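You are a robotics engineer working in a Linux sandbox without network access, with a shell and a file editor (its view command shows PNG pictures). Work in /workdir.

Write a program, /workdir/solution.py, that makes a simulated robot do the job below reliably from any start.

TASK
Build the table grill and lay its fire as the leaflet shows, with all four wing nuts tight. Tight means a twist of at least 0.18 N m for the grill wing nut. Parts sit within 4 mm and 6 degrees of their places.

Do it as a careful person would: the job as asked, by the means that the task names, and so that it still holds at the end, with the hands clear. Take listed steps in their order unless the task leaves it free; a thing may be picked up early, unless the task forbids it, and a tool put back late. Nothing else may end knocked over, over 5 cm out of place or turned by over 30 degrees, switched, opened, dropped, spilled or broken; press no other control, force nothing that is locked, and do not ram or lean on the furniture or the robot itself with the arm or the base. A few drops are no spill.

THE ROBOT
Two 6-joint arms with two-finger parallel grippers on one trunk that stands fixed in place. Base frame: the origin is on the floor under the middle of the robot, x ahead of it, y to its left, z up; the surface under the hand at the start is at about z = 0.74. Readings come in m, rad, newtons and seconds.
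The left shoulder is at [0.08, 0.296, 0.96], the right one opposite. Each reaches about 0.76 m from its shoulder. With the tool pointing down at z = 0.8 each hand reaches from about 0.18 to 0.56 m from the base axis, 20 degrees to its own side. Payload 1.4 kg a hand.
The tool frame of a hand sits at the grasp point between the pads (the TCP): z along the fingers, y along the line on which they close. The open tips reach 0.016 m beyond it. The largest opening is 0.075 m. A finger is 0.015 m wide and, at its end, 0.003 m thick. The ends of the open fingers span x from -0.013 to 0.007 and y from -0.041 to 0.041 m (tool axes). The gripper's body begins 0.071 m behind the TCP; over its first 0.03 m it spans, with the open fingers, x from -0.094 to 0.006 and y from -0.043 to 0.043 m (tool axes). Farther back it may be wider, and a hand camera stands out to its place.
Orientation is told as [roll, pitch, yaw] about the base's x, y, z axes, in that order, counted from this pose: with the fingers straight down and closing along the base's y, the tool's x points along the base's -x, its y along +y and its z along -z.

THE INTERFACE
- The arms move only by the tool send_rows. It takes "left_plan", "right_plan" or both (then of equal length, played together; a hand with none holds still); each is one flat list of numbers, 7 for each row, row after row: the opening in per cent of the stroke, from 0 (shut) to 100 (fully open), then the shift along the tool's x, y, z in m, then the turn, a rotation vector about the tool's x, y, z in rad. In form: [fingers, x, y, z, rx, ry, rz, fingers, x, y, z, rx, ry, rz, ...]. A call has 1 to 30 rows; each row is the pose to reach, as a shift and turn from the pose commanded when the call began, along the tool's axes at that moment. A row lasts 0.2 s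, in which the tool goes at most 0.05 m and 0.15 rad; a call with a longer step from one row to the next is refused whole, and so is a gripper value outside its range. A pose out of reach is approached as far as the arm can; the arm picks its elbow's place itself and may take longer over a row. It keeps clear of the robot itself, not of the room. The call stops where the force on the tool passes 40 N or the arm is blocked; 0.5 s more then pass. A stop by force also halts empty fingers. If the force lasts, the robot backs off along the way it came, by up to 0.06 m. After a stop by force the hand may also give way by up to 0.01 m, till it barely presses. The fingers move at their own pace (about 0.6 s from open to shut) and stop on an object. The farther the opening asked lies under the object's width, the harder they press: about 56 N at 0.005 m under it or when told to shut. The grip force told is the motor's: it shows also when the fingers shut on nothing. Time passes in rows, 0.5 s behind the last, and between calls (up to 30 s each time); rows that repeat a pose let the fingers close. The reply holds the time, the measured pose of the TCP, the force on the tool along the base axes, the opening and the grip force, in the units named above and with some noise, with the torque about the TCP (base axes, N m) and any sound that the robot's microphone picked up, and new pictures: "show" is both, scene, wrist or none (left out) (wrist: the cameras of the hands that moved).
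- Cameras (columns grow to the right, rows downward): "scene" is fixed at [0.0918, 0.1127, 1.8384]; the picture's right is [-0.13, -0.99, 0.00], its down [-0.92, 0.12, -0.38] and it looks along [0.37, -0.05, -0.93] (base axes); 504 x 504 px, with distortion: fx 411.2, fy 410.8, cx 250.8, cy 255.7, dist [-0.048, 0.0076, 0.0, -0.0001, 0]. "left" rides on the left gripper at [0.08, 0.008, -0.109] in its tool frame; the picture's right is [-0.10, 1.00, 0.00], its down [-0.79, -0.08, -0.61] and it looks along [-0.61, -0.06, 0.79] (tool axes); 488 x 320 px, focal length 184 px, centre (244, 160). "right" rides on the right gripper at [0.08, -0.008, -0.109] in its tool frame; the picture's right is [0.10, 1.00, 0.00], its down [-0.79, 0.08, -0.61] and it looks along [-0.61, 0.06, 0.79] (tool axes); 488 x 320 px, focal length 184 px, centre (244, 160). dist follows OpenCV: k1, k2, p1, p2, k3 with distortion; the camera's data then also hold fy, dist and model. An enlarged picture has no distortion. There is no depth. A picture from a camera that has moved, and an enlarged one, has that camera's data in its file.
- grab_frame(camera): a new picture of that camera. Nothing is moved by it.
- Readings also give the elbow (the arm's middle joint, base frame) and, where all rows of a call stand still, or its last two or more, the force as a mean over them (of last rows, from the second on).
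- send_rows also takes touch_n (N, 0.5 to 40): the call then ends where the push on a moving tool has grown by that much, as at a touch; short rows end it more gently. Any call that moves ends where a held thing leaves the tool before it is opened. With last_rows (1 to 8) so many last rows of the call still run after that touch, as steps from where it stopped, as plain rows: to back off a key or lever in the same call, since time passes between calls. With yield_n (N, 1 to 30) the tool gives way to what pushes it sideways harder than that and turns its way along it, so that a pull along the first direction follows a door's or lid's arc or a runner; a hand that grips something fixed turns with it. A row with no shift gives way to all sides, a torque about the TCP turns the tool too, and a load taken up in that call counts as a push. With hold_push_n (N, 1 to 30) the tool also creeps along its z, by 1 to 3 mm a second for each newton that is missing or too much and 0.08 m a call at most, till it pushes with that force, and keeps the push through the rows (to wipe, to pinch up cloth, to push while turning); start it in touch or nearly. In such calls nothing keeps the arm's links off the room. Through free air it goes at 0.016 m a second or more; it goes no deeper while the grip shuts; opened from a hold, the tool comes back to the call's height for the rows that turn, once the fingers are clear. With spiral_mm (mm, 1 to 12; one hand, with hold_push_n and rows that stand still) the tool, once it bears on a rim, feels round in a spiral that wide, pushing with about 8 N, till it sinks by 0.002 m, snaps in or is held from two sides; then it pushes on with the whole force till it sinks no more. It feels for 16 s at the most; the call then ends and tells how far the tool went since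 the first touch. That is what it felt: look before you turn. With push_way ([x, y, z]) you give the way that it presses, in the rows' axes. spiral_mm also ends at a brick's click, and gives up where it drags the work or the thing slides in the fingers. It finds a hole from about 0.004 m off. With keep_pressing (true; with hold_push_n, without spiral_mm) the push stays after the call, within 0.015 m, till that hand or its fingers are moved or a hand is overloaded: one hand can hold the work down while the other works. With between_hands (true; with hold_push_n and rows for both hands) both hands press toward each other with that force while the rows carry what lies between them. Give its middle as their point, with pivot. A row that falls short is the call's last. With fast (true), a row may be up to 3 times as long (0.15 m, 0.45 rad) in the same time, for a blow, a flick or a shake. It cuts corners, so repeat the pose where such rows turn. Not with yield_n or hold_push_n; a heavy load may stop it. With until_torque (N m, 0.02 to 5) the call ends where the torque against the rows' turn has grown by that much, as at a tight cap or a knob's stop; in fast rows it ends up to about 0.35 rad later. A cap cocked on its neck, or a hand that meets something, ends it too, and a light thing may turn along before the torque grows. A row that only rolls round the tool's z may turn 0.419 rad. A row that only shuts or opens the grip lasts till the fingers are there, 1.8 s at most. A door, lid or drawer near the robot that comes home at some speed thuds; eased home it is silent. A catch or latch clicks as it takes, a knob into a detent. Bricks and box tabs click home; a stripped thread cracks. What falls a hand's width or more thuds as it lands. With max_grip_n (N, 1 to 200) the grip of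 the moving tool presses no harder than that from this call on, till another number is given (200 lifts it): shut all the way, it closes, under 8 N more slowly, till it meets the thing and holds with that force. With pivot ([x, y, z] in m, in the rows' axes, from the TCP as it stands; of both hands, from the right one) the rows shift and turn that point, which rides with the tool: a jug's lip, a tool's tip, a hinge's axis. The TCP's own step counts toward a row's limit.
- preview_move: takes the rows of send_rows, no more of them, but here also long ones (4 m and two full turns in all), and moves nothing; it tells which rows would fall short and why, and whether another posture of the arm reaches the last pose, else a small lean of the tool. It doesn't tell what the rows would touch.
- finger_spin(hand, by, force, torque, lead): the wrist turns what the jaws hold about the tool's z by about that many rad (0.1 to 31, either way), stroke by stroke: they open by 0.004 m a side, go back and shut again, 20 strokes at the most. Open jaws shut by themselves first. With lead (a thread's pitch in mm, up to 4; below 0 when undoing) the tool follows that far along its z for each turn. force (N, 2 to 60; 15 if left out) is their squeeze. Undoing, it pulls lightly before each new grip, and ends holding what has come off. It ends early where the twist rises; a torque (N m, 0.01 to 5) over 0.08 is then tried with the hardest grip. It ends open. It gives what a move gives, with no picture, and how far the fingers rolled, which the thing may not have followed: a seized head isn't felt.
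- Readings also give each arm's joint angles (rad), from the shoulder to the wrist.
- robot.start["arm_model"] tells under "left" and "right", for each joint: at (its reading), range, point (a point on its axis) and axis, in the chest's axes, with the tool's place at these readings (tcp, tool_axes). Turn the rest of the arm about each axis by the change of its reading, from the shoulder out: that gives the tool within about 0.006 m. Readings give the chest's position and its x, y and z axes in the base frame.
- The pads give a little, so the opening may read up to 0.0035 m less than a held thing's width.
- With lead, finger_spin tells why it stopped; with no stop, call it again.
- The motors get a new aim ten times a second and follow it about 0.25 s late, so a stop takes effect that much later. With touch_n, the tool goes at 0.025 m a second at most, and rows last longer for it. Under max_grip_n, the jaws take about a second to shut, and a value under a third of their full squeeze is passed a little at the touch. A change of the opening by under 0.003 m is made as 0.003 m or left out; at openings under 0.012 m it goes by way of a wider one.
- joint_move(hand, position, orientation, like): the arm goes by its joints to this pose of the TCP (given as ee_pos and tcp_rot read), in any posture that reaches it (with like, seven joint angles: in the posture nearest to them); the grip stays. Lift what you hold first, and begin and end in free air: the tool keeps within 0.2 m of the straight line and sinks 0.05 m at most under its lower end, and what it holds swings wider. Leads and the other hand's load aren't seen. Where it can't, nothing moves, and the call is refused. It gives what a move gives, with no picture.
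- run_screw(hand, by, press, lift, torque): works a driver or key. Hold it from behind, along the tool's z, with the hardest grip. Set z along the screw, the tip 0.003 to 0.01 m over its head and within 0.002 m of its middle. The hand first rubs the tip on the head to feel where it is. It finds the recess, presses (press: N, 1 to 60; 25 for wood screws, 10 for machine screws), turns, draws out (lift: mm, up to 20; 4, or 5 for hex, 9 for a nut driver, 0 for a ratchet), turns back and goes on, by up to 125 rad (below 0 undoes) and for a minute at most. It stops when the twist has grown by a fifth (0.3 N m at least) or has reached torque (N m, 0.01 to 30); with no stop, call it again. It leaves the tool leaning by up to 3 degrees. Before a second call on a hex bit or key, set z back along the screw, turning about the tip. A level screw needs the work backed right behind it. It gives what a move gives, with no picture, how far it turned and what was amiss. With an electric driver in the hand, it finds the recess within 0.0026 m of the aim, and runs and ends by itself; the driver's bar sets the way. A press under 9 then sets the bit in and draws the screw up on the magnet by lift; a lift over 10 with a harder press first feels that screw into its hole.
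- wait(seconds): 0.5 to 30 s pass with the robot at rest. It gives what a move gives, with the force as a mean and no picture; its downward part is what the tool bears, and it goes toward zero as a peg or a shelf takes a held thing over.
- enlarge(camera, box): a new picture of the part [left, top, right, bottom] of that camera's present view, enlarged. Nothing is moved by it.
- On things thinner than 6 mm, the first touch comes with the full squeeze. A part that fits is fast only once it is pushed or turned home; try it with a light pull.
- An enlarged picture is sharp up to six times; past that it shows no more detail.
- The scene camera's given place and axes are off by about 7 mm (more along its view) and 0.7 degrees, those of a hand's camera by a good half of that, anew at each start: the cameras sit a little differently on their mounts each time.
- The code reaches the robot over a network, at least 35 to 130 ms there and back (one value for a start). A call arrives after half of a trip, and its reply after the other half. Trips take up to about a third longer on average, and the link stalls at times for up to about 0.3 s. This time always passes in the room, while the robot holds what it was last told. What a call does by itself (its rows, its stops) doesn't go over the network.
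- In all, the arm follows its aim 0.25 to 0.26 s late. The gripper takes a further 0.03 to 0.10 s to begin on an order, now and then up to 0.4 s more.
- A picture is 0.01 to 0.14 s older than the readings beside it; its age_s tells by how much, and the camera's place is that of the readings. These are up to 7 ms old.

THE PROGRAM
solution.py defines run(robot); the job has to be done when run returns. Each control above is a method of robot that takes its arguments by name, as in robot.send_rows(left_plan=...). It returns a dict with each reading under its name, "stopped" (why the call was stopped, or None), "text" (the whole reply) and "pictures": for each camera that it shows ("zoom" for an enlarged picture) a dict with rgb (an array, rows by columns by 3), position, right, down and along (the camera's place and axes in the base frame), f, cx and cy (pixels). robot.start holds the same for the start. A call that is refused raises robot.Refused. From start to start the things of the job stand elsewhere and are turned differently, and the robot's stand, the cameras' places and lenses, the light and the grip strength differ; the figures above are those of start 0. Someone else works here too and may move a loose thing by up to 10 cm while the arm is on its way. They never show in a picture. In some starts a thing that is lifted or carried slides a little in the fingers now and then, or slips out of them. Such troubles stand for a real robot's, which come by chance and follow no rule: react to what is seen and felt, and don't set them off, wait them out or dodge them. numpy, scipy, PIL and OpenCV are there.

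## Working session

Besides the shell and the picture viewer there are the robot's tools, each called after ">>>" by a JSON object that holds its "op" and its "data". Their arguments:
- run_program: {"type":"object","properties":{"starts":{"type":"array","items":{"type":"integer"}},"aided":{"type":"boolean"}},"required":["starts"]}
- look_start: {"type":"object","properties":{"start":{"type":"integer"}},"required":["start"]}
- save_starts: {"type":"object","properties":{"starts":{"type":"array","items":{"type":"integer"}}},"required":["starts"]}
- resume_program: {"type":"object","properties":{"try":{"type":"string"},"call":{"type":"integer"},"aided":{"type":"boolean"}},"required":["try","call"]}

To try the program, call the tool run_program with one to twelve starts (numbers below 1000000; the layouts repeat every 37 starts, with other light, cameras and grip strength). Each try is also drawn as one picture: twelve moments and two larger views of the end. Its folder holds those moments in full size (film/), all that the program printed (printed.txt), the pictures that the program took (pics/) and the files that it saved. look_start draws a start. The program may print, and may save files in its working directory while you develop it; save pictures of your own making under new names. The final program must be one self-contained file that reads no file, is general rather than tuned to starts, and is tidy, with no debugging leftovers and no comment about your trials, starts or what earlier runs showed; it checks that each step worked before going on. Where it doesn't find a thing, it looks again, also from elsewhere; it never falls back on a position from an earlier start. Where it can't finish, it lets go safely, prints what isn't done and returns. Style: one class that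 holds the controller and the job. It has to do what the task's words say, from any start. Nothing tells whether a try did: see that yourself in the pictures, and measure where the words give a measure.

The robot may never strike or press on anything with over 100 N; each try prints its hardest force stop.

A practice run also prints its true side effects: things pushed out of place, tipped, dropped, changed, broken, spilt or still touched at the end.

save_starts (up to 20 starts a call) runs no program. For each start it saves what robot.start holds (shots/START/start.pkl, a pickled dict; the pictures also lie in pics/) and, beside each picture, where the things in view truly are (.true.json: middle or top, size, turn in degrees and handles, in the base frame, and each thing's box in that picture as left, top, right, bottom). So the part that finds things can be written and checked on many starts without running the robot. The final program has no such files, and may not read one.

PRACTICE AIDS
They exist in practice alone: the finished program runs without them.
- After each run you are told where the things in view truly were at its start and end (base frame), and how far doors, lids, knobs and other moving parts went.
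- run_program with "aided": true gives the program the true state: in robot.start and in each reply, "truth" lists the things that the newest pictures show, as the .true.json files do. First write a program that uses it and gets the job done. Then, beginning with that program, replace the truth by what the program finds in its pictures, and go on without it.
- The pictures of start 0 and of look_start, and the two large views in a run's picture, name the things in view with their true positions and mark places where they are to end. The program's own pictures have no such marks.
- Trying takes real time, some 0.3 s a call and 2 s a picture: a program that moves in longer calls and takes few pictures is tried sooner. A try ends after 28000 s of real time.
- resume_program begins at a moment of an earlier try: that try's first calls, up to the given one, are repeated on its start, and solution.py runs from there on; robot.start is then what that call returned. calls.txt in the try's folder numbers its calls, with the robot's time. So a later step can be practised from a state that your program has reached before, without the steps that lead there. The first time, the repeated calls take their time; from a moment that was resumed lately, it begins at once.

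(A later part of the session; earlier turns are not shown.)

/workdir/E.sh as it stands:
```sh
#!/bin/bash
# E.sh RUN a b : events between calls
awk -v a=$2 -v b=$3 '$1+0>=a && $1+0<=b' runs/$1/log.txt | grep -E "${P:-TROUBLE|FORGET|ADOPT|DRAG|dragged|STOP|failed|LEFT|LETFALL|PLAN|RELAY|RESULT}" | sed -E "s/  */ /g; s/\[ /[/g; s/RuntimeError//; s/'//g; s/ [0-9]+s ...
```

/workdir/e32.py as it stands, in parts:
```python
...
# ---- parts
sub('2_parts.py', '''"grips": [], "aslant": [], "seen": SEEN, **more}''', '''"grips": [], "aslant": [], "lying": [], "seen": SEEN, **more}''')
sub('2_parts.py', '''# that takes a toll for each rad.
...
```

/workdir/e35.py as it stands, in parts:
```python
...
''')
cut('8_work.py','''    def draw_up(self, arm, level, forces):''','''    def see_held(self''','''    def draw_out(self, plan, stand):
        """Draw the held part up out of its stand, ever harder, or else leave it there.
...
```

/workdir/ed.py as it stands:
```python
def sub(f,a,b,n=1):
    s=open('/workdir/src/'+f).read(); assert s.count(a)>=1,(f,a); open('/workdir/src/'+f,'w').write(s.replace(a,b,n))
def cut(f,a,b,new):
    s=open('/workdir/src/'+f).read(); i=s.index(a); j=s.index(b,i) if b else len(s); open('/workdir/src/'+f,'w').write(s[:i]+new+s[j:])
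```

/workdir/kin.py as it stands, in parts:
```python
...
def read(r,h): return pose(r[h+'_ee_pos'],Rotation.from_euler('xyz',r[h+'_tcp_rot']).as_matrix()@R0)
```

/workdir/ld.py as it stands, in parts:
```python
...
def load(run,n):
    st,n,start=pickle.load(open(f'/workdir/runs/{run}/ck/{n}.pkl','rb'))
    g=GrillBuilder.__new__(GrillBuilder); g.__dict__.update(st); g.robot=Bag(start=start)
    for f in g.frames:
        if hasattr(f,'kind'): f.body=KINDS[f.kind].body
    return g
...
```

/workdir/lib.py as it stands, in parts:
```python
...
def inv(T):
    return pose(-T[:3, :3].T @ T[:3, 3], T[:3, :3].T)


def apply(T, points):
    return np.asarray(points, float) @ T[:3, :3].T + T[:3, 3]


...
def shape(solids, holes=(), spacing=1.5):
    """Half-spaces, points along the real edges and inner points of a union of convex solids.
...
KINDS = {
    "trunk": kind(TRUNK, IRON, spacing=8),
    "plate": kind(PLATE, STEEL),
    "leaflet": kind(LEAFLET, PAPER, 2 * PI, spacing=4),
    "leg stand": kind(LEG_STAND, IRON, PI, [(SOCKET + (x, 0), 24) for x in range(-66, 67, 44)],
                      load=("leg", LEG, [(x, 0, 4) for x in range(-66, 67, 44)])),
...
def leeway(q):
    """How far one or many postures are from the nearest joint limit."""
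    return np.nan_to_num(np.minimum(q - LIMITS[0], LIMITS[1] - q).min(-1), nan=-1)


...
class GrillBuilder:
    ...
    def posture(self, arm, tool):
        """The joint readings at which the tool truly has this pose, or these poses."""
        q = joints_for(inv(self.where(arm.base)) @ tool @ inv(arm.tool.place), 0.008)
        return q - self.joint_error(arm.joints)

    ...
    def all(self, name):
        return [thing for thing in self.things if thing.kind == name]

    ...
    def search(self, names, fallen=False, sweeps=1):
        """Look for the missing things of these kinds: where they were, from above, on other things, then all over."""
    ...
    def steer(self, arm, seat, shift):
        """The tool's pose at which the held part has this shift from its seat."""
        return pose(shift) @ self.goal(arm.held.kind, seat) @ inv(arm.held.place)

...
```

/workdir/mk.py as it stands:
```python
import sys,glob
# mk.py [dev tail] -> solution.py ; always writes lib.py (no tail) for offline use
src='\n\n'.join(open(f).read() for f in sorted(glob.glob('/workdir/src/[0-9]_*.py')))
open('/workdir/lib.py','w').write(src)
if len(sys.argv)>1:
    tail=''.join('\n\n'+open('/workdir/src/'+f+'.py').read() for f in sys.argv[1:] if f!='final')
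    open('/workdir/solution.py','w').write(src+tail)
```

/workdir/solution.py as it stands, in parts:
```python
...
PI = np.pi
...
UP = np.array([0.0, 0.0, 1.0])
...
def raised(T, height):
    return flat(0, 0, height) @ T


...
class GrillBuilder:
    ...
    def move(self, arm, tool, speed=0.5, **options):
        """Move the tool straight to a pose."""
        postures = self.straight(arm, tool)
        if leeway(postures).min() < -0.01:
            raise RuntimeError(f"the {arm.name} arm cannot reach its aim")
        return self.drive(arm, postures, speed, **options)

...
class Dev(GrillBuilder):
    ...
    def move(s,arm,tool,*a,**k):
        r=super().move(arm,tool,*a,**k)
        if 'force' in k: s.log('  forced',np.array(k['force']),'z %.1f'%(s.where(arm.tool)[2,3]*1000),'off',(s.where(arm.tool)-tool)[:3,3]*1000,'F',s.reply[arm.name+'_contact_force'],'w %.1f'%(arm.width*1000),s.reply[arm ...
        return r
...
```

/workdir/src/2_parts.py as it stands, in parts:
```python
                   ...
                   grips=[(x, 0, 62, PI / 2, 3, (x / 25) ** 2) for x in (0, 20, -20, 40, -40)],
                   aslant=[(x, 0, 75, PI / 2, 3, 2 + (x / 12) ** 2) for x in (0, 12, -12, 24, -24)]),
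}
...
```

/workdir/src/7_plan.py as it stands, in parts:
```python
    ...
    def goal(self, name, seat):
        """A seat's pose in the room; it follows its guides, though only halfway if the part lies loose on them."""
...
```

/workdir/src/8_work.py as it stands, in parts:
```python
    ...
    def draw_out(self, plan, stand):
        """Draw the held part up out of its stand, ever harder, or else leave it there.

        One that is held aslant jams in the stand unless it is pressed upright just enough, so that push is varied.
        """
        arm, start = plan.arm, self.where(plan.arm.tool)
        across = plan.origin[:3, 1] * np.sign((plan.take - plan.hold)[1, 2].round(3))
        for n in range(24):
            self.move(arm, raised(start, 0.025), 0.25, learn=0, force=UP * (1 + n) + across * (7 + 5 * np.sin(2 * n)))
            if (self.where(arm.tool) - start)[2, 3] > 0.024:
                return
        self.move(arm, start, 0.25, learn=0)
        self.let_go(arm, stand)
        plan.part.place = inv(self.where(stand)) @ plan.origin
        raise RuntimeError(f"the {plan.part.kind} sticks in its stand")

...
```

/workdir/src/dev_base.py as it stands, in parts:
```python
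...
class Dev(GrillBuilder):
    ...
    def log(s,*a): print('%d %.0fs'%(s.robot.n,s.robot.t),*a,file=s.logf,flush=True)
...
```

```bash
cd /workdir && cat > e38.py <<'E'
from ed import *
sub('8_work.py','''        for n in range(24):
            self.move(arm, raised(start, 0.025), 0.25, learn=0, force=UP * (1 + n) + across * (7 + 5 * np.sin(2 * n)))
''','''        for n in range(64):
            force = UP * min(1 + n, 6 + 0.2 * n) + across * (7.5 - 6.5 * np.cos(0.17 * n))
            self.move(arm, raised(start, 0.025), 0.25, learn=0, force=force)
''')
sub('2_parts.py','aslant=[(x, 0, 75, PI','aslant=[(x, 0, 76.5, PI')
E
python3 e38.py && python3 mk.py dev_base dev_show dev_x16 && python3 -c "import ast;ast.parse(open('solution.py').read())"
```

```text
(no output)
```

>>> {"op": "run_program", "data": {"starts": [43,45,54,17,10,58]}}

```text
start 43: the program ran to its end; ended at 144 s after 114 calls; force stops 0; side effects: tb shield is still touched; picture: runs/065_start43/film.png
truly, at the start (base frame, m): grill foot plate middle [0.509, 0.073, 0.752], turned -89.0 degrees; ash pan middle [0.483, 0.395, 0.748], turned -172.0 degrees; grill leg middle [0.635, 0.231, 0.789], turned -90.0 degrees; grill leg middle [0.635, 0.187, 0.789], turned -90.0 degrees; grill leg middle [0.635, 0.143, 0.789], turned -90.0 degrees; grill leg middle [0.635, 0.099, 0.789], turned -90.0 degrees; fire bowl middle [0.714, 0.438, 0.762], turned 20.0 degrees; grill handle middle [0.413, 0.226, 0.747], turned -89.0 degrees; grill handle middle [0.374, 0.04, 0.747], turned 0.0 degrees; charcoal grate middle [0.596, -0.209, 0.747], turned 86.0 degrees; charcoal log middle [0.361, -0.347, 0.754], turned -94.0 degrees; charcoal log middle [0.669, -0.333, 0.754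], turned 112.0 degrees; charcoal log middle [0.339, -0.252, 0.754], turned -31.0 degrees; wood-wool firelighter middle [0.521, -0.364, 0.755], turned -179.0 degrees; wood-wool firelighter middle [0.327, -0.016, 0.755], turned 34.0 degrees; cooking rack middle [0.458, -0.202, 0.759], turned -97.0 degrees
truly, at the end (base frame, m): grill foot plate middle [0.501, 0.021, 0.752], turned -85.0 degrees; ash pan middle [0.483, 0.395, 0.748], turned -172.0 degrees; grill leg middle [0.635, 0.231, 0.789], turned -90.0 degrees; grill leg middle [0.635, 0.187, 0.789], turned -90.0 degrees; grill leg middle [0.635, 0.143, 0.789], turned -90.0 degrees; grill leg middle [0.635, 0.099, 0.789], turned -90.0 degrees; fire bowl middle [0.714, 0.438, 0.762], turned 20.0 degrees; grill handle middle [0.413, 0.226, 0.747], turned -89.0 degrees; grill handle middle [0.374, 0.04, 0.747], turned 0.0 degrees; charcoal grate middle [0.596, -0.209, 0.747], turned 86.0 degrees; charcoal log middle [0.669, -0.333, 0.754], turned 112.0 degrees; charcoal log middle [0.339, -0.252, 0.754], turned -31.0 degrees; wood-wool firelighter middle [0.521, -0.364, 0.755], turned -179.0 degrees; wood-wool firelighter middle [0.327, -0.016, 0.755], turned 34.0 degrees; cooking rack middle [0.458, -0.202, 0.759], turned -97.0 degrees; wind shield middle [0.553, 0.021, 0.856], turned -85.0 degrees

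start 45: the program ran to its end; ended at 144 s after 109 calls; force stops 0; side effects: tb shield is still touched; picture: runs/065_start45/film.png
truly, at the start (base frame, m): grill foot plate middle [0.491, 0.065, 0.752], turned -98.0 degrees; ash pan middle [0.378, 0.516, 0.748], turned -111.0 degrees; grill leg middle [0.635, 0.181, 0.789], turned -90.0 degrees; grill leg middle [0.635, 0.137, 0.789], turned -90.0 degrees; grill leg middle [0.635, 0.093, 0.789], turned -90.0 degrees; grill leg middle [0.635, 0.049, 0.789], turned -90.0 degrees; fire bowl middle [0.547, 0.343, 0.762], turned -94.0 degrees; grill handle middle [0.326, -0.107, 0.747], turned 9.0 degrees; grill handle middle [0.464, -0.118, 0.747], turned 94.0 degrees; charcoal grate middle [0.657, -0.25, 0.747], turned -117.0 degrees; charcoal log middle [0.335, -0.415, 0.754], turned 76.0 degrees; charcoal log middle [0.578, -0.393, 0.754], turned -43.0 degrees; charcoal log middle [0.411, -0.411, 0.754], turned -172.0 degrees; wood-wool firelighter middle [0.321, -0.31, 0.755], turned 145.0 degrees; wood-wool firelighter middle [0.496, -0.368, 0.755], turned 125.0 degrees; cooking rack middle [0.418, -0.252, 0.759], turned 92.0 degrees
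truly, at the end (base frame, m): grill foot plate middle [0.491, 0.065, 0.752], turned -98.0 degrees; ash pan middle [0.378, 0.516, 0.748], turned -111.0 degrees; grill leg middle [0.635, 0.181, 0.789], turned -90.0 degrees; grill leg middle [0.635, 0.137, 0.789], turned -90.0 degrees; grill leg middle [0.635, 0.093, 0.789], turned -90.0 degrees; grill leg middle [0.636, 0.049, 0.789], turned -90.0 degrees; fire bowl middle [0.547, 0.343, 0.762], turned -94.0 degrees; grill handle middle [0.326, -0.107, 0.747], turned 9.0 degrees; grill handle middle [0.464, -0.118, 0.747], turned 94.0 degrees; charcoal grate middle [0.657, -0.25, 0.747], turned -117.0 degrees; charcoal log middle [0.335, -0.415, 0.754], turned 76.0 degrees; charcoal log middle [0.578, -0.393, 0.754], turned -43.0 degrees; charcoal log middle [0.411, -0.411, 0.754], turned -172.0 degrees; wood-wool firelighter middle [0.321, -0.31, 0.755], turned 145.0 degrees; wood-wool firelighter middle [0.496, -0.368, 0.755], turned 125.0 degrees; cooking rack middle [0.418, -0.252, 0.759], turned 92.0 degrees

start 54: the program ran to its end; ended at 122 s after 98 calls; force stops 0; side effects: tb shield is still touched; picture: runs/065_start54/film.png
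truly, at the start (base frame, m): grill foot plate middle [0.493, 0.18, 0.752], turned -96.0 degrees; ash pan middle [0.465, 0.609, 0.748], turned -82.0 degrees; grill leg middle [0.635, 0.331, 0.789], turned -90.0 degrees; grill leg middle [0.635, 0.287, 0.789], turned -90.0 degrees; grill leg middle [0.635, 0.243, 0.789], turned -90.0 degrees; grill leg middle [0.635, 0.199, 0.789], turned -90.0 degrees; fire bowl middle [0.753, 0.56, 0.762], turned 51.0 degrees; grill handle middle [0.418, 0.359, 0.747], turned -112.0 degrees; grill handle middle [0.347, 0.166, 0.747], turned -24.0 degrees; charcoal grate middle [0.79, -0.172, 0.747], turned -80.0 degrees; charcoal log middle [0.5, -0.353, 0.754], turned 32.0 degrees; charcoal log middle [0.42, -0.199, 0.754], turned -26.0 degrees; charcoal log middle [0.521, -0.207, 0.754], turned -174.0 degrees; wood-wool firelighter middle [0.498, -0.275, 0.755], turned 8.0 degrees; wood-wool firelighter middle [0.35, 0.067, 0.755], turned 180.0 degrees; cooking rack middle [0.527, -0.057, 0.759], turned 73.0 degrees
truly, at the end (base frame, m): grill foot plate middle [0.493, 0.18, 0.752], turned -96.0 degrees; ash pan middle [0.465, 0.609, 0.748], turned -82.0 degrees; grill leg middle [0.635, 0.331, 0.789], turned -90.0 degrees; grill leg middle [0.635, 0.287, 0.789], turned -90.0 degrees; grill leg middle [0.635, 0.243, 0.789], turned -90.0 degrees; grill leg middle [0.635, 0.199, 0.789], turned -90.0 degrees; fire bowl middle [0.753, 0.56, 0.762], turned 51.0 degrees; grill handle middle [0.418, 0.359, 0.747], turned -112.0 degrees; grill handle middle [0.347, 0.166, 0.747], turned -24.0 degrees; charcoal grate middle [0.79, -0.172, 0.747], turned -80.0 degrees; charcoal log middle [0.5, -0.353, 0.754], turned 32.0 degrees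; charcoal log middle [0.42, -0.199, 0.754], turned -26.0 degrees; charcoal log middle [0.521, -0.207, 0.754], turned -174.0 degrees; wood-wool firelighter middle [0.498, -0.275, 0.755], turned 8.0 degrees; wood-wool firelighter middle [0.35, 0.067, 0.755], turned 180.0 degrees; cooking rack middle [0.527, -0.057, 0.759], turned 73.0 degrees
e left arm cannot reach its aim

start 17: the program ran to its end; ended at 200 s after 177 calls; force stops 0; side effects: tb shield is still touched; picture: runs/065_start17/film.png
truly, at the start (base frame, m): grill foot plate middle [0.493, 0.18, 0.752], turned -96.0 degrees; ash pan middle [0.465, 0.609, 0.748], turned -82.0 degrees; grill leg middle [0.635, 0.331, 0.789], turned -90.0 degrees; grill leg middle [0.635, 0.287, 0.789], turned -90.0 degrees; grill leg middle [0.635, 0.243, 0.789], turned -90.0 degrees; grill leg middle [0.635, 0.199, 0.789], turned -90.0 degrees; fire bowl middle [0.753, 0.56, 0.762], turned 51.0 degrees; grill handle middle [0.418, 0.359, 0.747], turned -112.0 degrees; grill handle middle [0.347, 0.166, 0.747], turned -24.0 degrees; charcoal grate middle [0.79, -0.172, 0.747], turned -80.0 degrees; charcoal log middle [0.5, -0.353, 0.754], turned 32.0 degrees; charcoal log middle [0.42, -0.199, 0.754], turned -26.0 degrees; charcoal log middle [0.521, -0.207, 0.754], turned -174.0 degrees; wood-wool firelighter middle [0.498, -0.275, 0.755], turned 8.0 degrees; wood-wool firelighter middle [0.35, 0.067, 0.755], turned 180.0 degrees; cooking rack middle [0.527, -0.057, 0.759], turned 73.0 degrees
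truly, at the end (base frame, m): grill foot plate middle [0.493, 0.18, 0.752], turned -96.0 degrees; ash pan middle [0.465, 0.609, 0.748], turned -82.0 degrees; grill leg middle [0.635, 0.331, 0.789], turned -90.0 degrees; grill leg middle [0.635, 0.287, 0.789], turned -90.0 degrees; grill leg middle [0.635, 0.243, 0.789], turned -90.0 degrees; grill leg middle [0.635, 0.199, 0.789], turned -90.0 degrees; fire bowl middle [0.753, 0.56, 0.762], turned 51.0 degrees; grill handle middle [0.418, 0.359, 0.747], turned -112.0 degrees; grill handle middle [0.347, 0.166, 0.747], turned -24.0 degrees; charcoal grate middle [0.79, -0.172, 0.747], turned -80.0 degrees; charcoal log middle [0.5, -0.353, 0.754], turned 32.0 degrees; charcoal log middle [0.42, -0.199, 0.754], turned -26.0 degrees; charcoal log middle [0.521, -0.207, 0.754], turned -174.0 degrees; wood-wool firelighter middle [0.498, -0.275, 0.755], turned 8.0 degrees; wood-wool firelighter middle [0.35, 0.067, 0.755], turned 180.0 degrees; cooking rack middle [0.527, -0.057, 0.759], turned 73.0 degrees

start 10: the program ran to its end; ended at 129 s after 111 calls; force stops 0; side effects: tb shield is still touched; picture: runs/065_start10/film.png
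truly, at the start (base frame, m): grill foot plate middle [0.511, 0.014, 0.752], turned -89.0 degrees; ash pan middle [0.403, 0.351, 0.748], turned -97.0 degrees; grill leg middle [0.635, 0.181, 0.789], turned -90.0 degrees; grill leg middle [0.635, 0.137, 0.789], turned -90.0 degrees; grill leg middle [0.635, 0.093, 0.789], turned -90.0 degrees; grill leg middle [0.635, 0.049, 0.789], turned -90.0 degrees; fire bowl middle [0.659, 0.378, 0.762], turned 161.0 degrees; grill handle middle [0.378, 0.011, 0.747], turned -165.0 degrees; grill handle middle [0.307, -0.156, 0.747], turned -6.0 degrees; charcoal grate middle [0.662, -0.258, 0.747], turned -111.0 degrees; charcoal log middle [0.345, -0.488, 0.754], turned 77.0 degrees; charcoal log middle [0.538, -0.39, 0.754], turned -100.0 degrees; charcoal log middle [0.567, -0.473, 0.754], turned -146.0 degrees; wood-wool firelighter middle [0.352, -0.305, 0.755], turned -46.0 degrees; wood-wool firelighter middle [0.472, -0.45, 0.755], turned -62.0 degrees; cooking rack middle [0.488, -0.225, 0.759], turned -63.0 degrees
truly, at the end (base frame, m): grill foot plate middle [0.511, 0.014, 0.752], turned -89.0 degrees; ash pan middle [0.403, 0.351, 0.748], turned -97.0 degrees; grill leg middle [0.635, 0.181, 0.789], turned -90.0 degrees; grill leg middle [0.635, 0.137, 0.789], turned -90.0 degrees; grill leg middle [0.635, 0.093, 0.789], turned -90.0 degrees; grill leg middle [0.635, 0.049, 0.789], turned -90.0 degrees; fire bowl middle [0.659, 0.378, 0.762], turned 161.0 degrees; grill handle middle [0.378, 0.011, 0.747], turned -165.0 degrees; grill handle middle [0.307, -0.156, 0.747], turned -6.0 degrees; charcoal grate middle [0.662, -0.258, 0.747], turned -111.0 degrees; charcoal log middle [0.345, -0.488, 0.754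], turned 77.0 degrees; charcoal log middle [0.538, -0.39, 0.754], turned -100.0 degrees; charcoal log middle [0.567, -0.473, 0.754], turned -146.0 degrees; wood-wool firelighter middle [0.352, -0.305, 0.755], turned -46.0 degrees; wood-wool firelighter middle [0.472, -0.45, 0.755], turned -62.0 degrees; cooking rack middle [0.488, -0.225, 0.759], turned -63.0 degrees

start 58: the program ran to its end; ended at 175 s after 153 calls; force stops 0; side effects: none; picture: runs/065_start58/film.png
truly, at the start (base frame, m): grill foot plate middle [0.427, 0.122, 0.752], turned -90.0 degrees; ash pan middle [0.364, 0.507, 0.748], turned -111.0 degrees; grill leg middle [0.585, 0.281, 0.789], turned -90.0 degrees; grill leg middle [0.585, 0.237, 0.789], turned -90.0 degrees; grill leg middle [0.585, 0.193, 0.789], turned -90.0 degrees; grill leg middle [0.585, 0.149, 0.789], turned -90.0 degrees; fire bowl middle [0.571, 0.539, 0.762], turned 177.0 degrees; grill handle middle [0.501, 0.342, 0.747], turned -174.0 degrees; grill handle middle [0.313, -0.12, 0.747], turned 168.0 degrees; charcoal grate middle [0.651, -0.165, 0.747], turned -17.0 degrees; charcoal log middle [0.337, -0.382, 0.754], turned 124.0 degrees; charcoal log middle [0.438, -0.321, 0.754], turned -129.0 degrees; charcoal log middle [0.584, -0.28, 0.754], turned 172.0 degrees; wood-wool firelighter middle [0.291, -0.006, 0.755], turned 99.0 degrees; wood-wool firelighter middle [0.344, -0.298, 0.755], turned -115.0 degrees; cooking rack middle [0.427, -0.162, 0.759], turned -90.0 degrees
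truly, at the end (base frame, m): grill foot plate middle [0.455, 0.073, 0.752], turned -91.0 degrees; ash pan middle [0.364, 0.507, 0.748], turned -111.0 degrees; grill leg middle [0.585, 0.281, 0.789], turned -90.0 degrees; grill leg middle [0.585, 0.237, 0.789], turned -90.0 degrees; grill leg middle [0.585, 0.193, 0.789], turned -90.0 degrees; grill leg middle [0.585, 0.149, 0.789], turned -90.0 degrees; fire bowl middle [0.571, 0.539, 0.762], turned 177.0 degrees; grill handle middle [0.501, 0.342, 0.747], turned -174.0 degrees; grill handle middle [0.313, -0.12, 0.747], turned 168.0 degrees; charcoal grate middle [0.651, -0.165, 0.747], turned -17.0 degrees; charcoal log middle [0.337, -0.382, 0.754], turned 124.0 degrees; charcoal log middle [0.438, -0.321, 0.754], turned -129.0 degrees; charcoal log middle [0.584, -0.28, 0.754], turned 172.0 degrees; wood-wool firelighter middle [0.291, -0.006, 0.755], turned 99.0 degrees; wood-wool firelighter middle [0.344, -0.298, 0.755], turned -115.0 degrees; cooking rack middle [0.427, -0.162, 0.759], turned -90.0 degrees
ield slipped out of the fingers
```

```bash
cd /workdir && cat > t84.py <<'E'
import glob,re,sys
for f in sorted(glob.glob(f'runs/{sys.argv[1]}_*/log.txt')):
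    L=open(f).read().split('\n')
    for i in [i for i,l in enumerate(L) if 'PLAN' in l and 'shield' in l][:1]:
        s=[]
        for m in L[i+1:]:
            if re.search('PLAN|TROUBLE|held|Traceback',m): break
            if 'STOP' in m: s.append('STOP')
            if 'forced' in m:
                z=float(re.search(r' z ([\d.]+)',m)[1]); w,g=m.split(' w ')[1].split()[:2]; fo=re.search(r'forced \[(.*?)\]',m)[1].split(); off=re.search(r'off \[(.*?)\]',m)[1].split()
                s.append('%.0f,%.0f:%.0f/%s'%(float(fo[0]),float(fo[2]),z-800,w))
        print(f[5:16],re.sub(r' +',' ',L[i].split('pad')[1])[:60],len(s),' '.join(s[:1]+s[1:-6:4]+s[-6:]),off,re.sub(r' +',' ',m)[:70])
E
python3 t84.py 065; tail -4 runs/065_start58/calls.log | cut -c1-330; tail -3 runs/065_start54/calls.log | cut -c1-200;  tail -14 runs/065_start54/log.txt | grep -E "File|Error" | cut -c1-100
```

```text
065_start10  [12. 0. 76.5] tilt -36 yaws -78 -90 23 23 lean -0.23 from [ 14 1,1:32/4.1 1,2:33/4.1 3,6:35/4.1 6,8:37/4.1 7,8:37/4.1 8,8:37/4.1 9,9:38/4.1 10,9:41/4.1 11,9:144/2.3 ['57.4', '-16.', '90.'] 102 125s held [-0.4 0.1 0.8 -3. -5.2 -7.8] w2.3
065_start17  [-12. 0. 76.5] tilt -20 yaws 80 84 23 23 lean 0.40 from [63 21 1,1:34/6.2 1,2:34/6.2 3,6:39/6.0 7,8:41/6.0 11,9:42/6.0 12,9:37/5.8 STOP 13,9:37/5.8 STOP 13,10:37/5.5 14,10:206/2.2 ['75.2', '8.6', '149.8'] 172 196s held [ -0.8 0. 0.4 14.6 -25.3 5.2] w2.2
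065_start43  [ 0. 0. 76.5] tilt -43 yaws -75 -85 23 23 lean -0.20 from [ 12 1,1:31/4.0 1,2:32/4.0 3,6:34/3.8 4,7:35/3.8 5,8:36/3.6 6,8:36/3.6 7,8:38/3.6 8,8:39/3.6 9,9:149/2.2 ['47.', '-7.3', '95.9'] 108 141s held [ -0.7 -0.5 0.9 -14.1 -0.5 -7.9] w2.2
065_start45  [-12. 0. 76.5] tilt -27 yaws 77 83 23 23 lean 0.37 from [63 13 1,1:32/5.6 1,2:32/5.6 3,6:34/5.6 5,7:37/5.3 6,8:38/5.3 7,8:38/5.3 8,8:38/5.1 9,8:39/5.1 10,8:182/2.2 ['65.6', '11.', '128.'] 102 139s held [-0.2 0.1 0.3 8.7 1. 5.2] w2.2
065_start54  [12. 0. 76.5] tilt -20 yaws 80 84 23 23 lean 0.40 from [636 14 1,1:36/5.4 1,2:37/5.2 3,6:42/5.0 6,8:44/4.8 7,8:44/4.8 8,8:45/4.8 9,8:45/4.8 10,9:46/4.8 11,9:181/2.0 ['66.1', '0.', '122.8'] 98 122s held [-0.8 0.6 0.6 23.4 -7.5 8.6] w2.0
065_start58  [ 0. 0. 76.5] tilt -22 yaws 87 90 23 23 lean 0.13 from [591 8 1,1:32/2.5 1,2:32/2.5 1,3:33/2.5 2,4:34/2.5 2,5:34/2.5 3,6:35/2.5 4,7:35/2.4 5,8:36/2.4 ['2.6', '1.2', '-18.7'] 153 175s Traceback (most recent call last):
150 170.1 send_rows {'left_plan': 4} None [-2.3, -2.9, -13.1] [0.28, 0.5, -0.2] 0.0025 59.8 ["left joints allow a turn about the tool's z of: [0.349, -0.175]"]
151 171.5 send_rows {'left_plan': 4} None [-17.3, 1.4, -16.4] [0.18, 0.29, -0.21] 0.0024 60.5 ["left joints allow a turn about the tool's z of: [0.349, -0.175]"]
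152 172.9 send_rows {'left_plan': 4} None [-6.3, -1.9, -13.3] [0.33, 0.45, -0.16] 0.0024 59.7 ["left joints allow a turn about the tool's z of: [0.349, -0.175]"]
153 174.8 send_rows {'left_plan': 4} stopped in row 4 (left hand): the held thing left the tool; the commanded pose is now the measured one [3.5, -0.4, 0.8] [-0.03, 0.04, 0.01] 0.0 46.3 ["left joints allow a turn about the tool's z of: [0.524, -0.175]", 'stopped in row 4 (left hand): the held thing left the tool; the commanded p
94 119.3 send_rows {'left_plan': 4} None [1.6, -0.7, -12.5] [-0.15, 0.66, -0.26] 0.0048 60.1 ["left joints allow a turn about the tool's z of: [3.84, -0.175]"]
95 120.7 send_rows {'left_plan': 4} None [6.2, -1.6, -1.4] [0.05, 0.16, -0.06] 0.002 60.4 ["left joints allow a turn about the tool's z of: [3.84, -0.175]"]
96 121.9 send_rows {'left_plan': 3} None [8.7, -1.2, -2.2] [-0.03, -0.01, 0.0] 0.002 59.9 ["left joints allow a turn about the tool's z of: [1.047, -0.175]"]
  File "solution.py", line 2559, in dev_run
  File "solution.py", line 2577, in body
  File "solution.py", line 1315, in travel
    raise RuntimeError(f"the {arm.name} arm cannot reach its aim")
RuntimeError: the left arm cannot reach its aim
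```

```bash
cd /workdir && grep -h "TROUBLE" runs/061_start58/log.txt | cut -c1-100; cat > /tmp/t.py <<'E'
from ld import *
g=load('065_start54',98); arm=g.arms[0]; p=arm.plan
np.set_printoptions(precision=3)
print(p.seat[:3,3],p.cost)
for h in (0,.02,.04,.06):
    T=g.steer(arm,p.seat,UP*h); q=g.posture(arm,T); q2=g.posture(arm,raised(g.goal('shield',p.seat)@p.hold,h)); print(h,T[:3,3],q,leeway(q),leeway(q2))
print(KINDS['shield'].clear)
E
PYTHONPATH=. python3 /tmp/t.py; sed -n 1,135p src/7_plan.py
```

```text
718 479s TROUBLE bowl RuntimeError('the bowl slipped out of the fingers') ['shift_on', 'mount', 'tak
869 569s TROUBLE bowl RuntimeError('the bowl does not go home') ['shift_on', 'mount', 'set_in', 'set
    # ------------------------------------------------------------ planning

    def loose(self, name):
        return [part for part in self.all(name) if part.seat is None]

    def due(self, name):
        """The loose parts of a kind that may be taken next; any that lie on the grill come first."""
        back, size = inv(self.plate.place), self.plate.body.high[:2]
        loose = self.loose(name)
        return [part for part in loose if (abs(apply(back, self.corners(part)))[:, :2] < size).all(1).any()] or loose

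    def seats(self, name):
        """The free seats of a kind of part as poses on the foot plate, each in all the turns that will do."""
        base = self.all("bowl")[0].seat @ flat(0, 0, -0.026) if name == "shield" else np.eye(4)
        taken = [part.seat for part in self.all(name) if part.seat is not None]
        spots = [base @ pose(np.array(spot) * MM) for spot in KINDS[name].seats]
        spots = [spot for spot in spots if all(norm((spot - other)[:3, 3]) > 0.01 for other in taken)]
        if name == "bowl" and spots:  # its pockets go to the back unless the arms can hardly work there
            back, front = sorted(turns_of("plate", spots[0]), key=lambda spot: -(self.plate.place @ spot)[0, 1])
            spots = [back if self.shield_cost(back) < self.shield_cost(front) + 4 else front]
        return [turns_of(name, spot) for spot in spots]

    def guides(self, name, seat):
        """The parts that decide where exactly a seat is."""
        if name in ("bowl", "handle", "nut"):
            reach = 0.2 if name == "bowl" else 0.06
            return [leg for leg in self.all("leg") if norm((leg.seat - seat)[:2, 3]) < reach]
        return self.all({"pan": "", "leg": "", "log": "grate", "lighter": "grate"}.get(name, "bowl"))

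    def goal(self, name, seat):
        """A seat's pose in the room; it follows its guides, though only halfway if the part lies loose on them."""
        guides, shift = self.guides(name, seat), np.eye(4)
        if name in ("bowl", "handle", "nut"):
            due, found = [np.array([apply(getattr(leg, field), STUD_TIP) for leg in guides]) * (1, 1, 0)
                          for field in ("seat", "place")]
            arms = due - due.mean(0)
            yaw = np.cross(arms, found - found.mean(0))[:, 2].sum() / max((arms ** 2).sum(), 1e-9)
            shift = flat(*found.mean(0), yaw) @ pose(-due.mean(0))
        elif guides:
            shift = step(unstep(guides[0].place @ inv(guides[0].seat)) * (1 if KINDS[name].guided else 0.5))
        return self.where(self.plate) @ shift @ seat

    def strain(self, arm, tools, lift):
        """What it costs to work at these tool poses; infinite if they, or the poses above, are out of reach."""
        room = np.minimum(leeway(self.posture(arm, tools)), leeway(self.posture(arm, above(tools, lift))))
        sight = PAD - arm.mount[:3, 3]
        tilt, slant = [np.arccos((-tools[..., 2, :3] @ way).clip(-1, 1)) for way in (UP, sight / norm(sight))]
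        cost = (tilt / 0.6) ** 2 + 4 * (slant - 0.7).clip(0) ** 2 + 5 * (0.25 - room).clip(0)
        return np.where((room > 0.035) & (tilt < 1.15), cost, np.inf)

    @staticmethod
    def best_opening(tool, width, cloud, lift):
        """The most room that the open hand has on its way down to a pose, and the opening that gives it."""
        choices = []
        for opening in np.minimum(width + np.array([0.02, 0.013, 0.008]), STROKE):
            room = 0.006
            for height in np.linspace(0, lift, 4):
                if room > 0:
                    room = min(room, hand_clearance(above(tool, height), opening, cloud, far=0.006))
            choices.append((room, opening))
            if room > 0.0055:
                break
        return max(choices)

    def plan(self, part, goals, lift, start=None, limit=np.inf, checks=150, known=None, others=None, busy=None):
        """The cheapest way to take a part and bring it to one of these poses with one grip, if there is one."""
        start = self.where(part) if start is None else start
        grips = grips_of(part.kind, bool(start[2, 2] < 0.95))
        downward = np.maximum(grips[0][:, :, 2] @ start[2], grips[1][:, :, 2] @ goals[0][2]) < -0.4
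        takes, holds, widths, costs = [column[downward] for column in grips]
        picks, places = start @ takes, np.array(goals)[:, None] @ holds
        totals = np.array([costs + self.distrust(arm, picks) + self.strain(arm, picks, HOVER)
                           + self.distrust(arm, places) + 1.5 * self.strain(arm, places, lift) for arm in self.arms])
        totals[[arm is busy for arm in self.arms]] = np.inf
        others = self.cloud(part) if others is None else others
        best, known = None, {} if known is None else known
        checks += len(known)

        def room(tool, width, at, height):
            key = tuple(np.r_[tool.ravel(), width].round(4))
            if key not in known:
                near = others[norm(others - tool[:3, 3]) < 0.26]
                known[key] = self.best_opening(tool, width, np.vstack([near, apply(at, part.body.cloud)]), height)
            return known[key]

        for index in np.argsort(totals, axis=None):
            side, goal, grip = np.unravel_index(index, totals.shape)
            cost = totals[side, goal, grip]
            if cost >= limit or len(known) > checks:
                break
            first, opening = room(picks[grip], widths[grip], start, HOVER)
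            if first > 0.001:
                second, release = room(places[goal, grip], widths[grip], goals[goal], lift)
                cost += 300 * ((0.005 - np.array([first, second])).clip(0)).sum()
                if second > 0.001 and cost < limit:
                    limit = cost
                    best = Bag(arm=self.arms[side], part=part, goal=goal, then=None, cost=cost, take=takes[grip],
                               hold=holds[grip], width=widths[grip], opening=opening, release=release)
        return best

    def foreseen(self, part):
        """Points on the things besides a part, and on the grill as it will stand."""
        grill = [apply(self.where(self.plate) @ pose(np.array(seat) * MM), KINDS[name].body.cloud)
                 for name in ("leg", "bowl", "handle", "nut") for seat in KINDS[name].seats]
        return np.vstack([self.cloud(part), *grill])

    def distrust(self, arm, tools):
        """The cost of these tool poses for being like the ones that have led to trouble."""
        return sum(2 * np.exp(-((tools - tool) ** 2 * (5, 5, 5, 1000)).sum((-1, -2)))
                   for other, tool in self.tried if other is arm)

    def shield_cost(self, seat):
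        """What it costs to bring the wind shield to the pockets of a bowl on this seat."""
        goal = self.goal("bowl", seat) @ pose(np.subtract(KINDS["shield"].seats[0], KINDS["bowl"].seats[0]) * MM)
        plans = [self.plan(part, turns_of("shield", goal), 0.04) for part in self.all("shield")]
        return sum(plan.cost if plan else 99 for plan in plans)

    def plan_step(self, name):
        """The plan for the hardest of a kind's free seats, with the part that suits it best."""
        plans = []
        for seats in self.seats(name):
            goals, best = [self.goal(name, seat) for seat in seats], None
            for part in self.due(name):
                best = self.plan(part, goals, KINDS[name].clear * MM, limit=best.cost if best else np.inf) or best
            if best:
                best.seat = seats[best.goal]
                plans.append(best)
        return max(plans, key=lambda plan: plan.cost, default=None)

    def free_spots(self, part):
        """Upright poses for a part with room round them, the handiest first. The grate may lie across the bowl."""
        if part.kind == "grate":
            yield from (self.where(self.all("bowl")[0]) @ flat(x, 0, 0.045, PI / 2) for x in (0, 0.025, -0.025))
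        points = np.mgrid[0.24:0.56:0.02, -0.4:0.5:0.02].reshape(2, -1).T
        inside = np.minimum(points - np.min(self.sites, 0), np.max(self.sites, 0) - points).min(1)Traceback (most recent call last):
  File "/tmp/t.py", line 1, in <module>
    from ld import *
  File "/workdir/ld.py", line 4, in <module>
    import lib
  File "/workdir/lib.py", line 12, in <module>
    import cv2
ModuleNotFoundError: No module named 'cv2'
```

View /workdir/runs/065_start58/film.png

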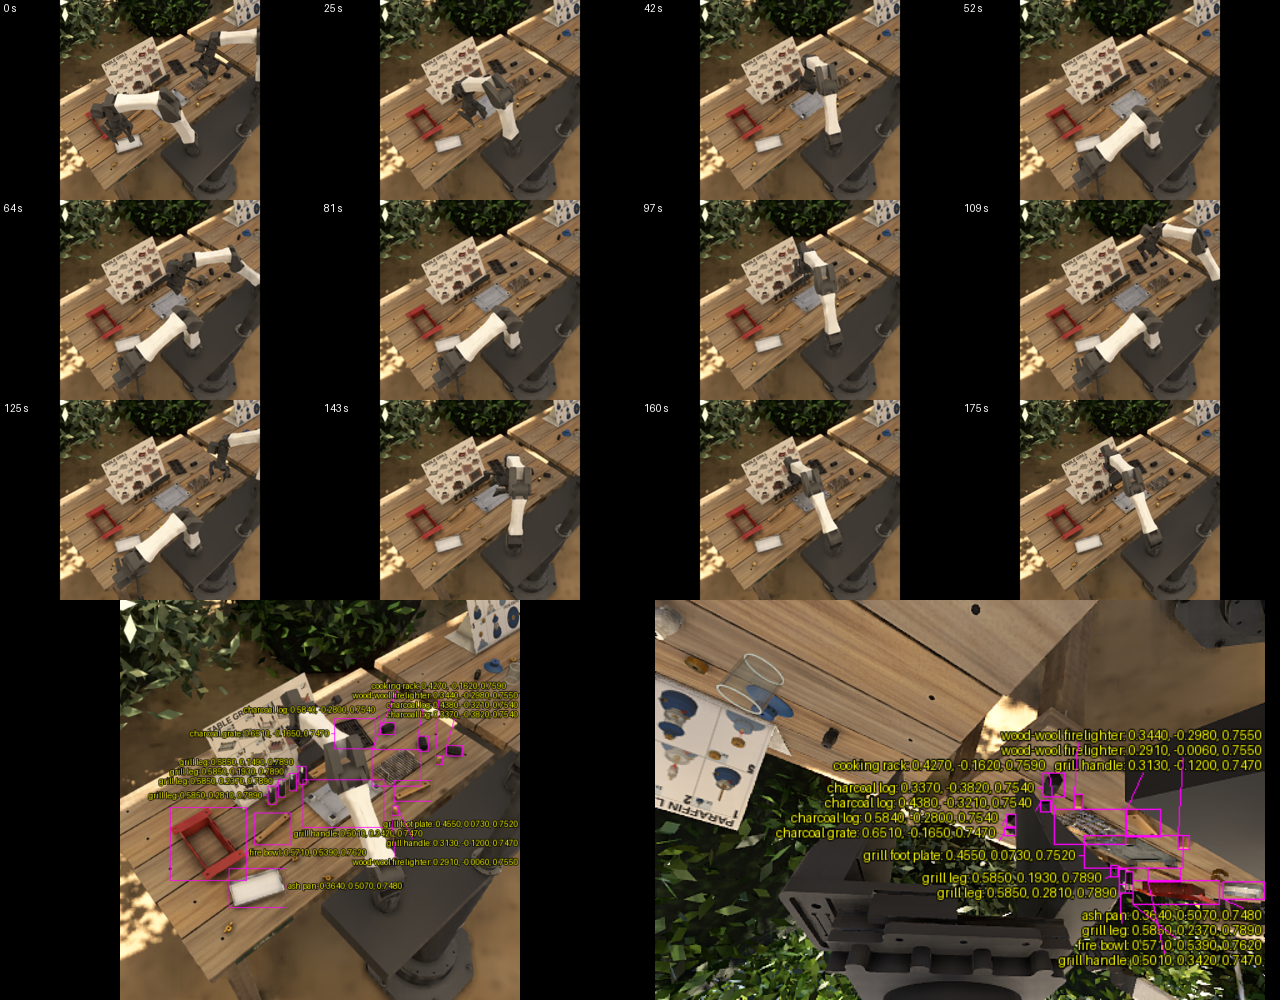

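```bash
cd /workdir && cp /tmp/t.py t85.py && python3 t85.py; ls runs/065_start58/film | tail -4; python3 - <<'E'
import cv2,glob,numpy as np
ims=[]
for r in ('064_start58','065_start58'):
    fs=sorted(glob.glob(f'/workdir/runs/{r}/film/*.png'))
    for f in fs[10:12]:
        im=cv2.imread(f); h,w=im.shape[:2]; ims.append(cv2.resize(im[int(.2*h):int(.6*h),int(.2*w):int(.6*w)],(450,450),interpolation=cv2.INTER_CUBIC))
cv2.imwrite('/tmp/a.png',np.hstack(ims))
E
P="see|forced" N=60 ./E.sh 065_start58 125 147 | tail -22
```

```text
[-0.    -0.052  0.051] 12.918150695460287
08_125s.png
09_143s.png
10_160s.png
11_175s.png
128 see plate 10 0.86 589 [-0.4 -0.4 -0.4 0.8 0.3 -1.9] m0.6
128 see leg stand 18 0.75 222 [0.5 0.1 0.3 0. 1.4 -0.8] m1.0
128 see handle 24 0.00 0 [0. 0. 0. 0. 0. 0.] m0.0
128 see nut 28 0.00 0 [0. 0. 0. 0. 0. 0.] m0.0
128 see nut 29 0.85 64 [-0.5 -0.8 0.1 0.5 -0.1 18] m0.8
128 see nut 33 0.91 67 [-0. -0.1 -0. 0.2 -0.1 5.2] m0.1
133 see shield stand 16 0.75 247 [-0.4 -0. 1.3 5.4 1.3 1.2] m0.9
133 see shield 17 0.71 100 [-0. 0. 0. 1.9 0.4 0.5] m0.2
135 see nudge [-3.3 -0.4 -5.8] -> [0.5 0.1 -1.8] [-0.7 -12 10 -20 13 -0.2]
137 see shield stand 16 0.75 342 [1.7 -1.5 0. 0.8 -0.3 -4.5] m1.2
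137 see shield 17 0.77 189 [-0. 0.1 -0. 3.4 0.5 -0.3] m0.5
140 see shield stand 16 0.69 383 [0.3 -0.5 -0.3 -0.5 0.2 -1.5] m0.4
140 see shield 17 0.72 230 [0. 0.3 -0.1 4.3 -0.1 -0.7] m0.7
141 see nudge [-0.5 -0.9 1.5] -> [-1.1 1.2 1.1] [-0.5 -1.5 -3.8 11 16 -7.9]
142 see nudge [-1.1 1.2 1.1] -> [-0.8 2.3 -2.4] [3.5 -2.2 21 -22 -6.5 12]
143 see nudge [-0.8 2.3 -2.4] -> [-0.3 -0.8 -0.1] [-1. 1.1 -3.8 -5. -15 -0. ]
145 forced [1. 0. 1.] z 831 off [0.9 1.9 -22] F [-8.2, 0.8, -11] w 2.5 59.5
146 forced [1.1 0. 2. ] z 832 off [0.3 0.6 -22] F [-5.1, 0.2, -12] w 2.5 59.6
147 forced [1.4 0. 3. ] z 832 off [1.2 2. -21] F [-5.7, -0.5, -12] w 2.5 59.6Traceback (most recent call last):
  File "/workdir/t85.py", line 6, in <module>
    T=g.steer(arm,p.seat,UP*h); q=g.posture(arm,T); q2=g.posture(arm,raised(g.goal('shield',p.seat)@p.hold,h)); print(h,T[:3,3],q,leeway(q),leeway(q2))
  File "/workdir/lib.py", line 1996, in steer
    return pose(shift) @ self.goal(arm.held.kind, seat) @ inv(arm.held.place)
                         ~~~~~~~~~^^^^^^^^^^^^^^^^^^^^^
  File "/workdir/lib.py", line 1596, in goal
    shift = step(unstep(guides[0].place @ inv(guides[0].seat)) * (1 if KINDS[name].guided else 0.5))
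                                          ~~~^^^^^^^^^^^^^^^^
  File "/workdir/lib.py", line 40, in inv
    return pose(-T[:3, :3].T @ T[:3, 3], T[:3, :3].T)
                 ~^^^^^^^^
TypeError: 'NoneType' object is not subscriptable
```

View /tmp/a.png

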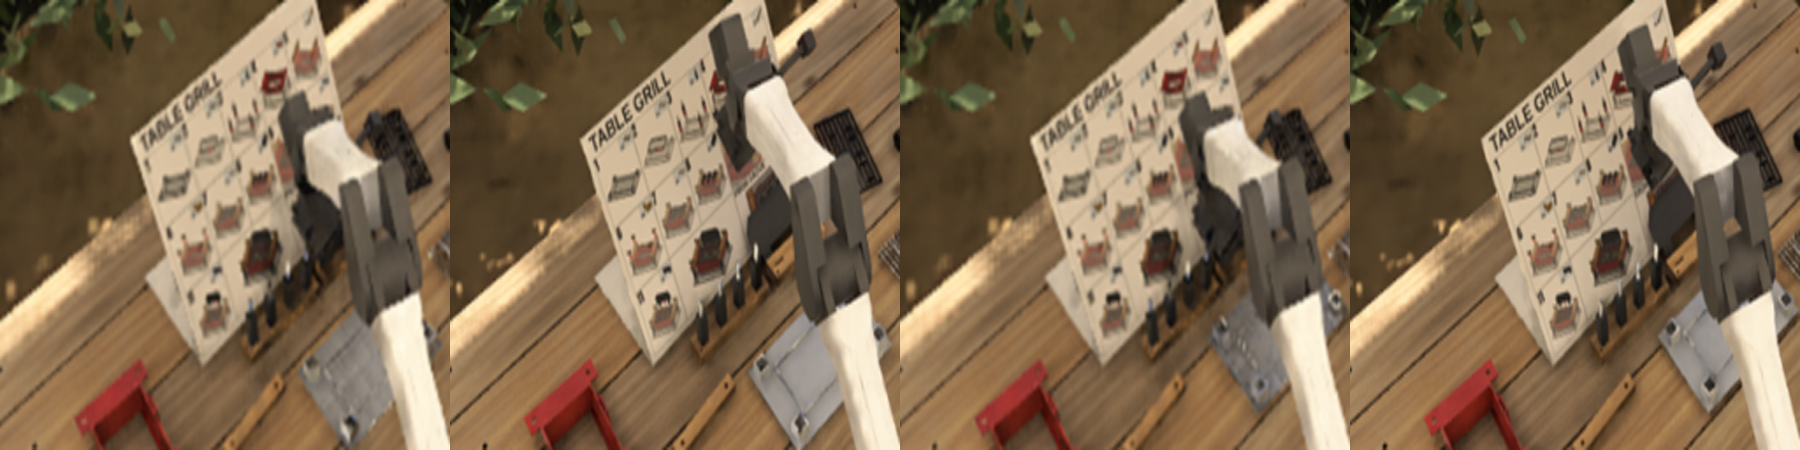

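```bash
cd /workdir && cat > t85.py <<'E'
from ld import *
import glob,os
np.set_printoptions(precision=3)
for r in sorted(glob.glob('runs/065_*')):
    n=max(int(f[:-4]) for f in os.listdir(r+'/ck')); g=load(r[5:],n); s=g.all('shield stand')[0]; l=g.all('leaflet')[0]
    c=apply(inv(l.place)@s.place,np.array([(-.055,0,0),(.055,0,0)])); print(r[9:],s.place[:2,3],'gap to leaflet foot',-c[:,0])
g=load('065_start54',98); arm=g.arms[0]; p=arm.plan; g.guides=lambda a,b:[]
print(p.seat[:3,3],p.cost)
for h in (0,.02,.04,.06):
    T=g.steer(arm,p.seat,UP*h); q=g.posture(arm,T); q2=g.posture(arm,raised(g.goal('shield',p.seat)@p.hold,h)); print(h,T[:3,3],q,leeway(q),leeway(q2))
E
python3 t85.py
```

```text
start10 [ 0.637 -0.062] gap to leaflet foot [0.155 0.154]
start17 [0.639 0.1  ] gap to leaflet foot [0.091 0.092]
start43 [ 0.627 -0.005] gap to leaflet foot [0.094 0.119]
start45 [ 0.631 -0.049] gap to leaflet foot [0.1   0.119]
start54 [0.636 0.095] gap to leaflet foot [0.081 0.081]
start58 [0.589 0.046] gap to leaflet foot [0.064 0.068]
[-0.    -0.052  0.051] 12.918150695460287
0 [0.545 0.169 0.878] [-0.05   1.078 -0.828 -0.209 -0.424  1.493] 0.17368626753645364 0.24014967210216873
0.02 [0.545 0.169 0.898] [-0.05   1.085 -0.92  -0.123 -0.424  1.492] 0.08820697879631154 0.16138123319545725
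0.04 [0.545 0.169 0.918] [-0.049  1.114 -1.057 -0.016 -0.424  1.492] -0.019263154465619912 0.06958704979253635
0.06 [0.545 0.169 0.938] [-0.049  1.078 -1.057  0.021 -0.424  1.492] -0.05580362010697473 -0.0343992888404692
```

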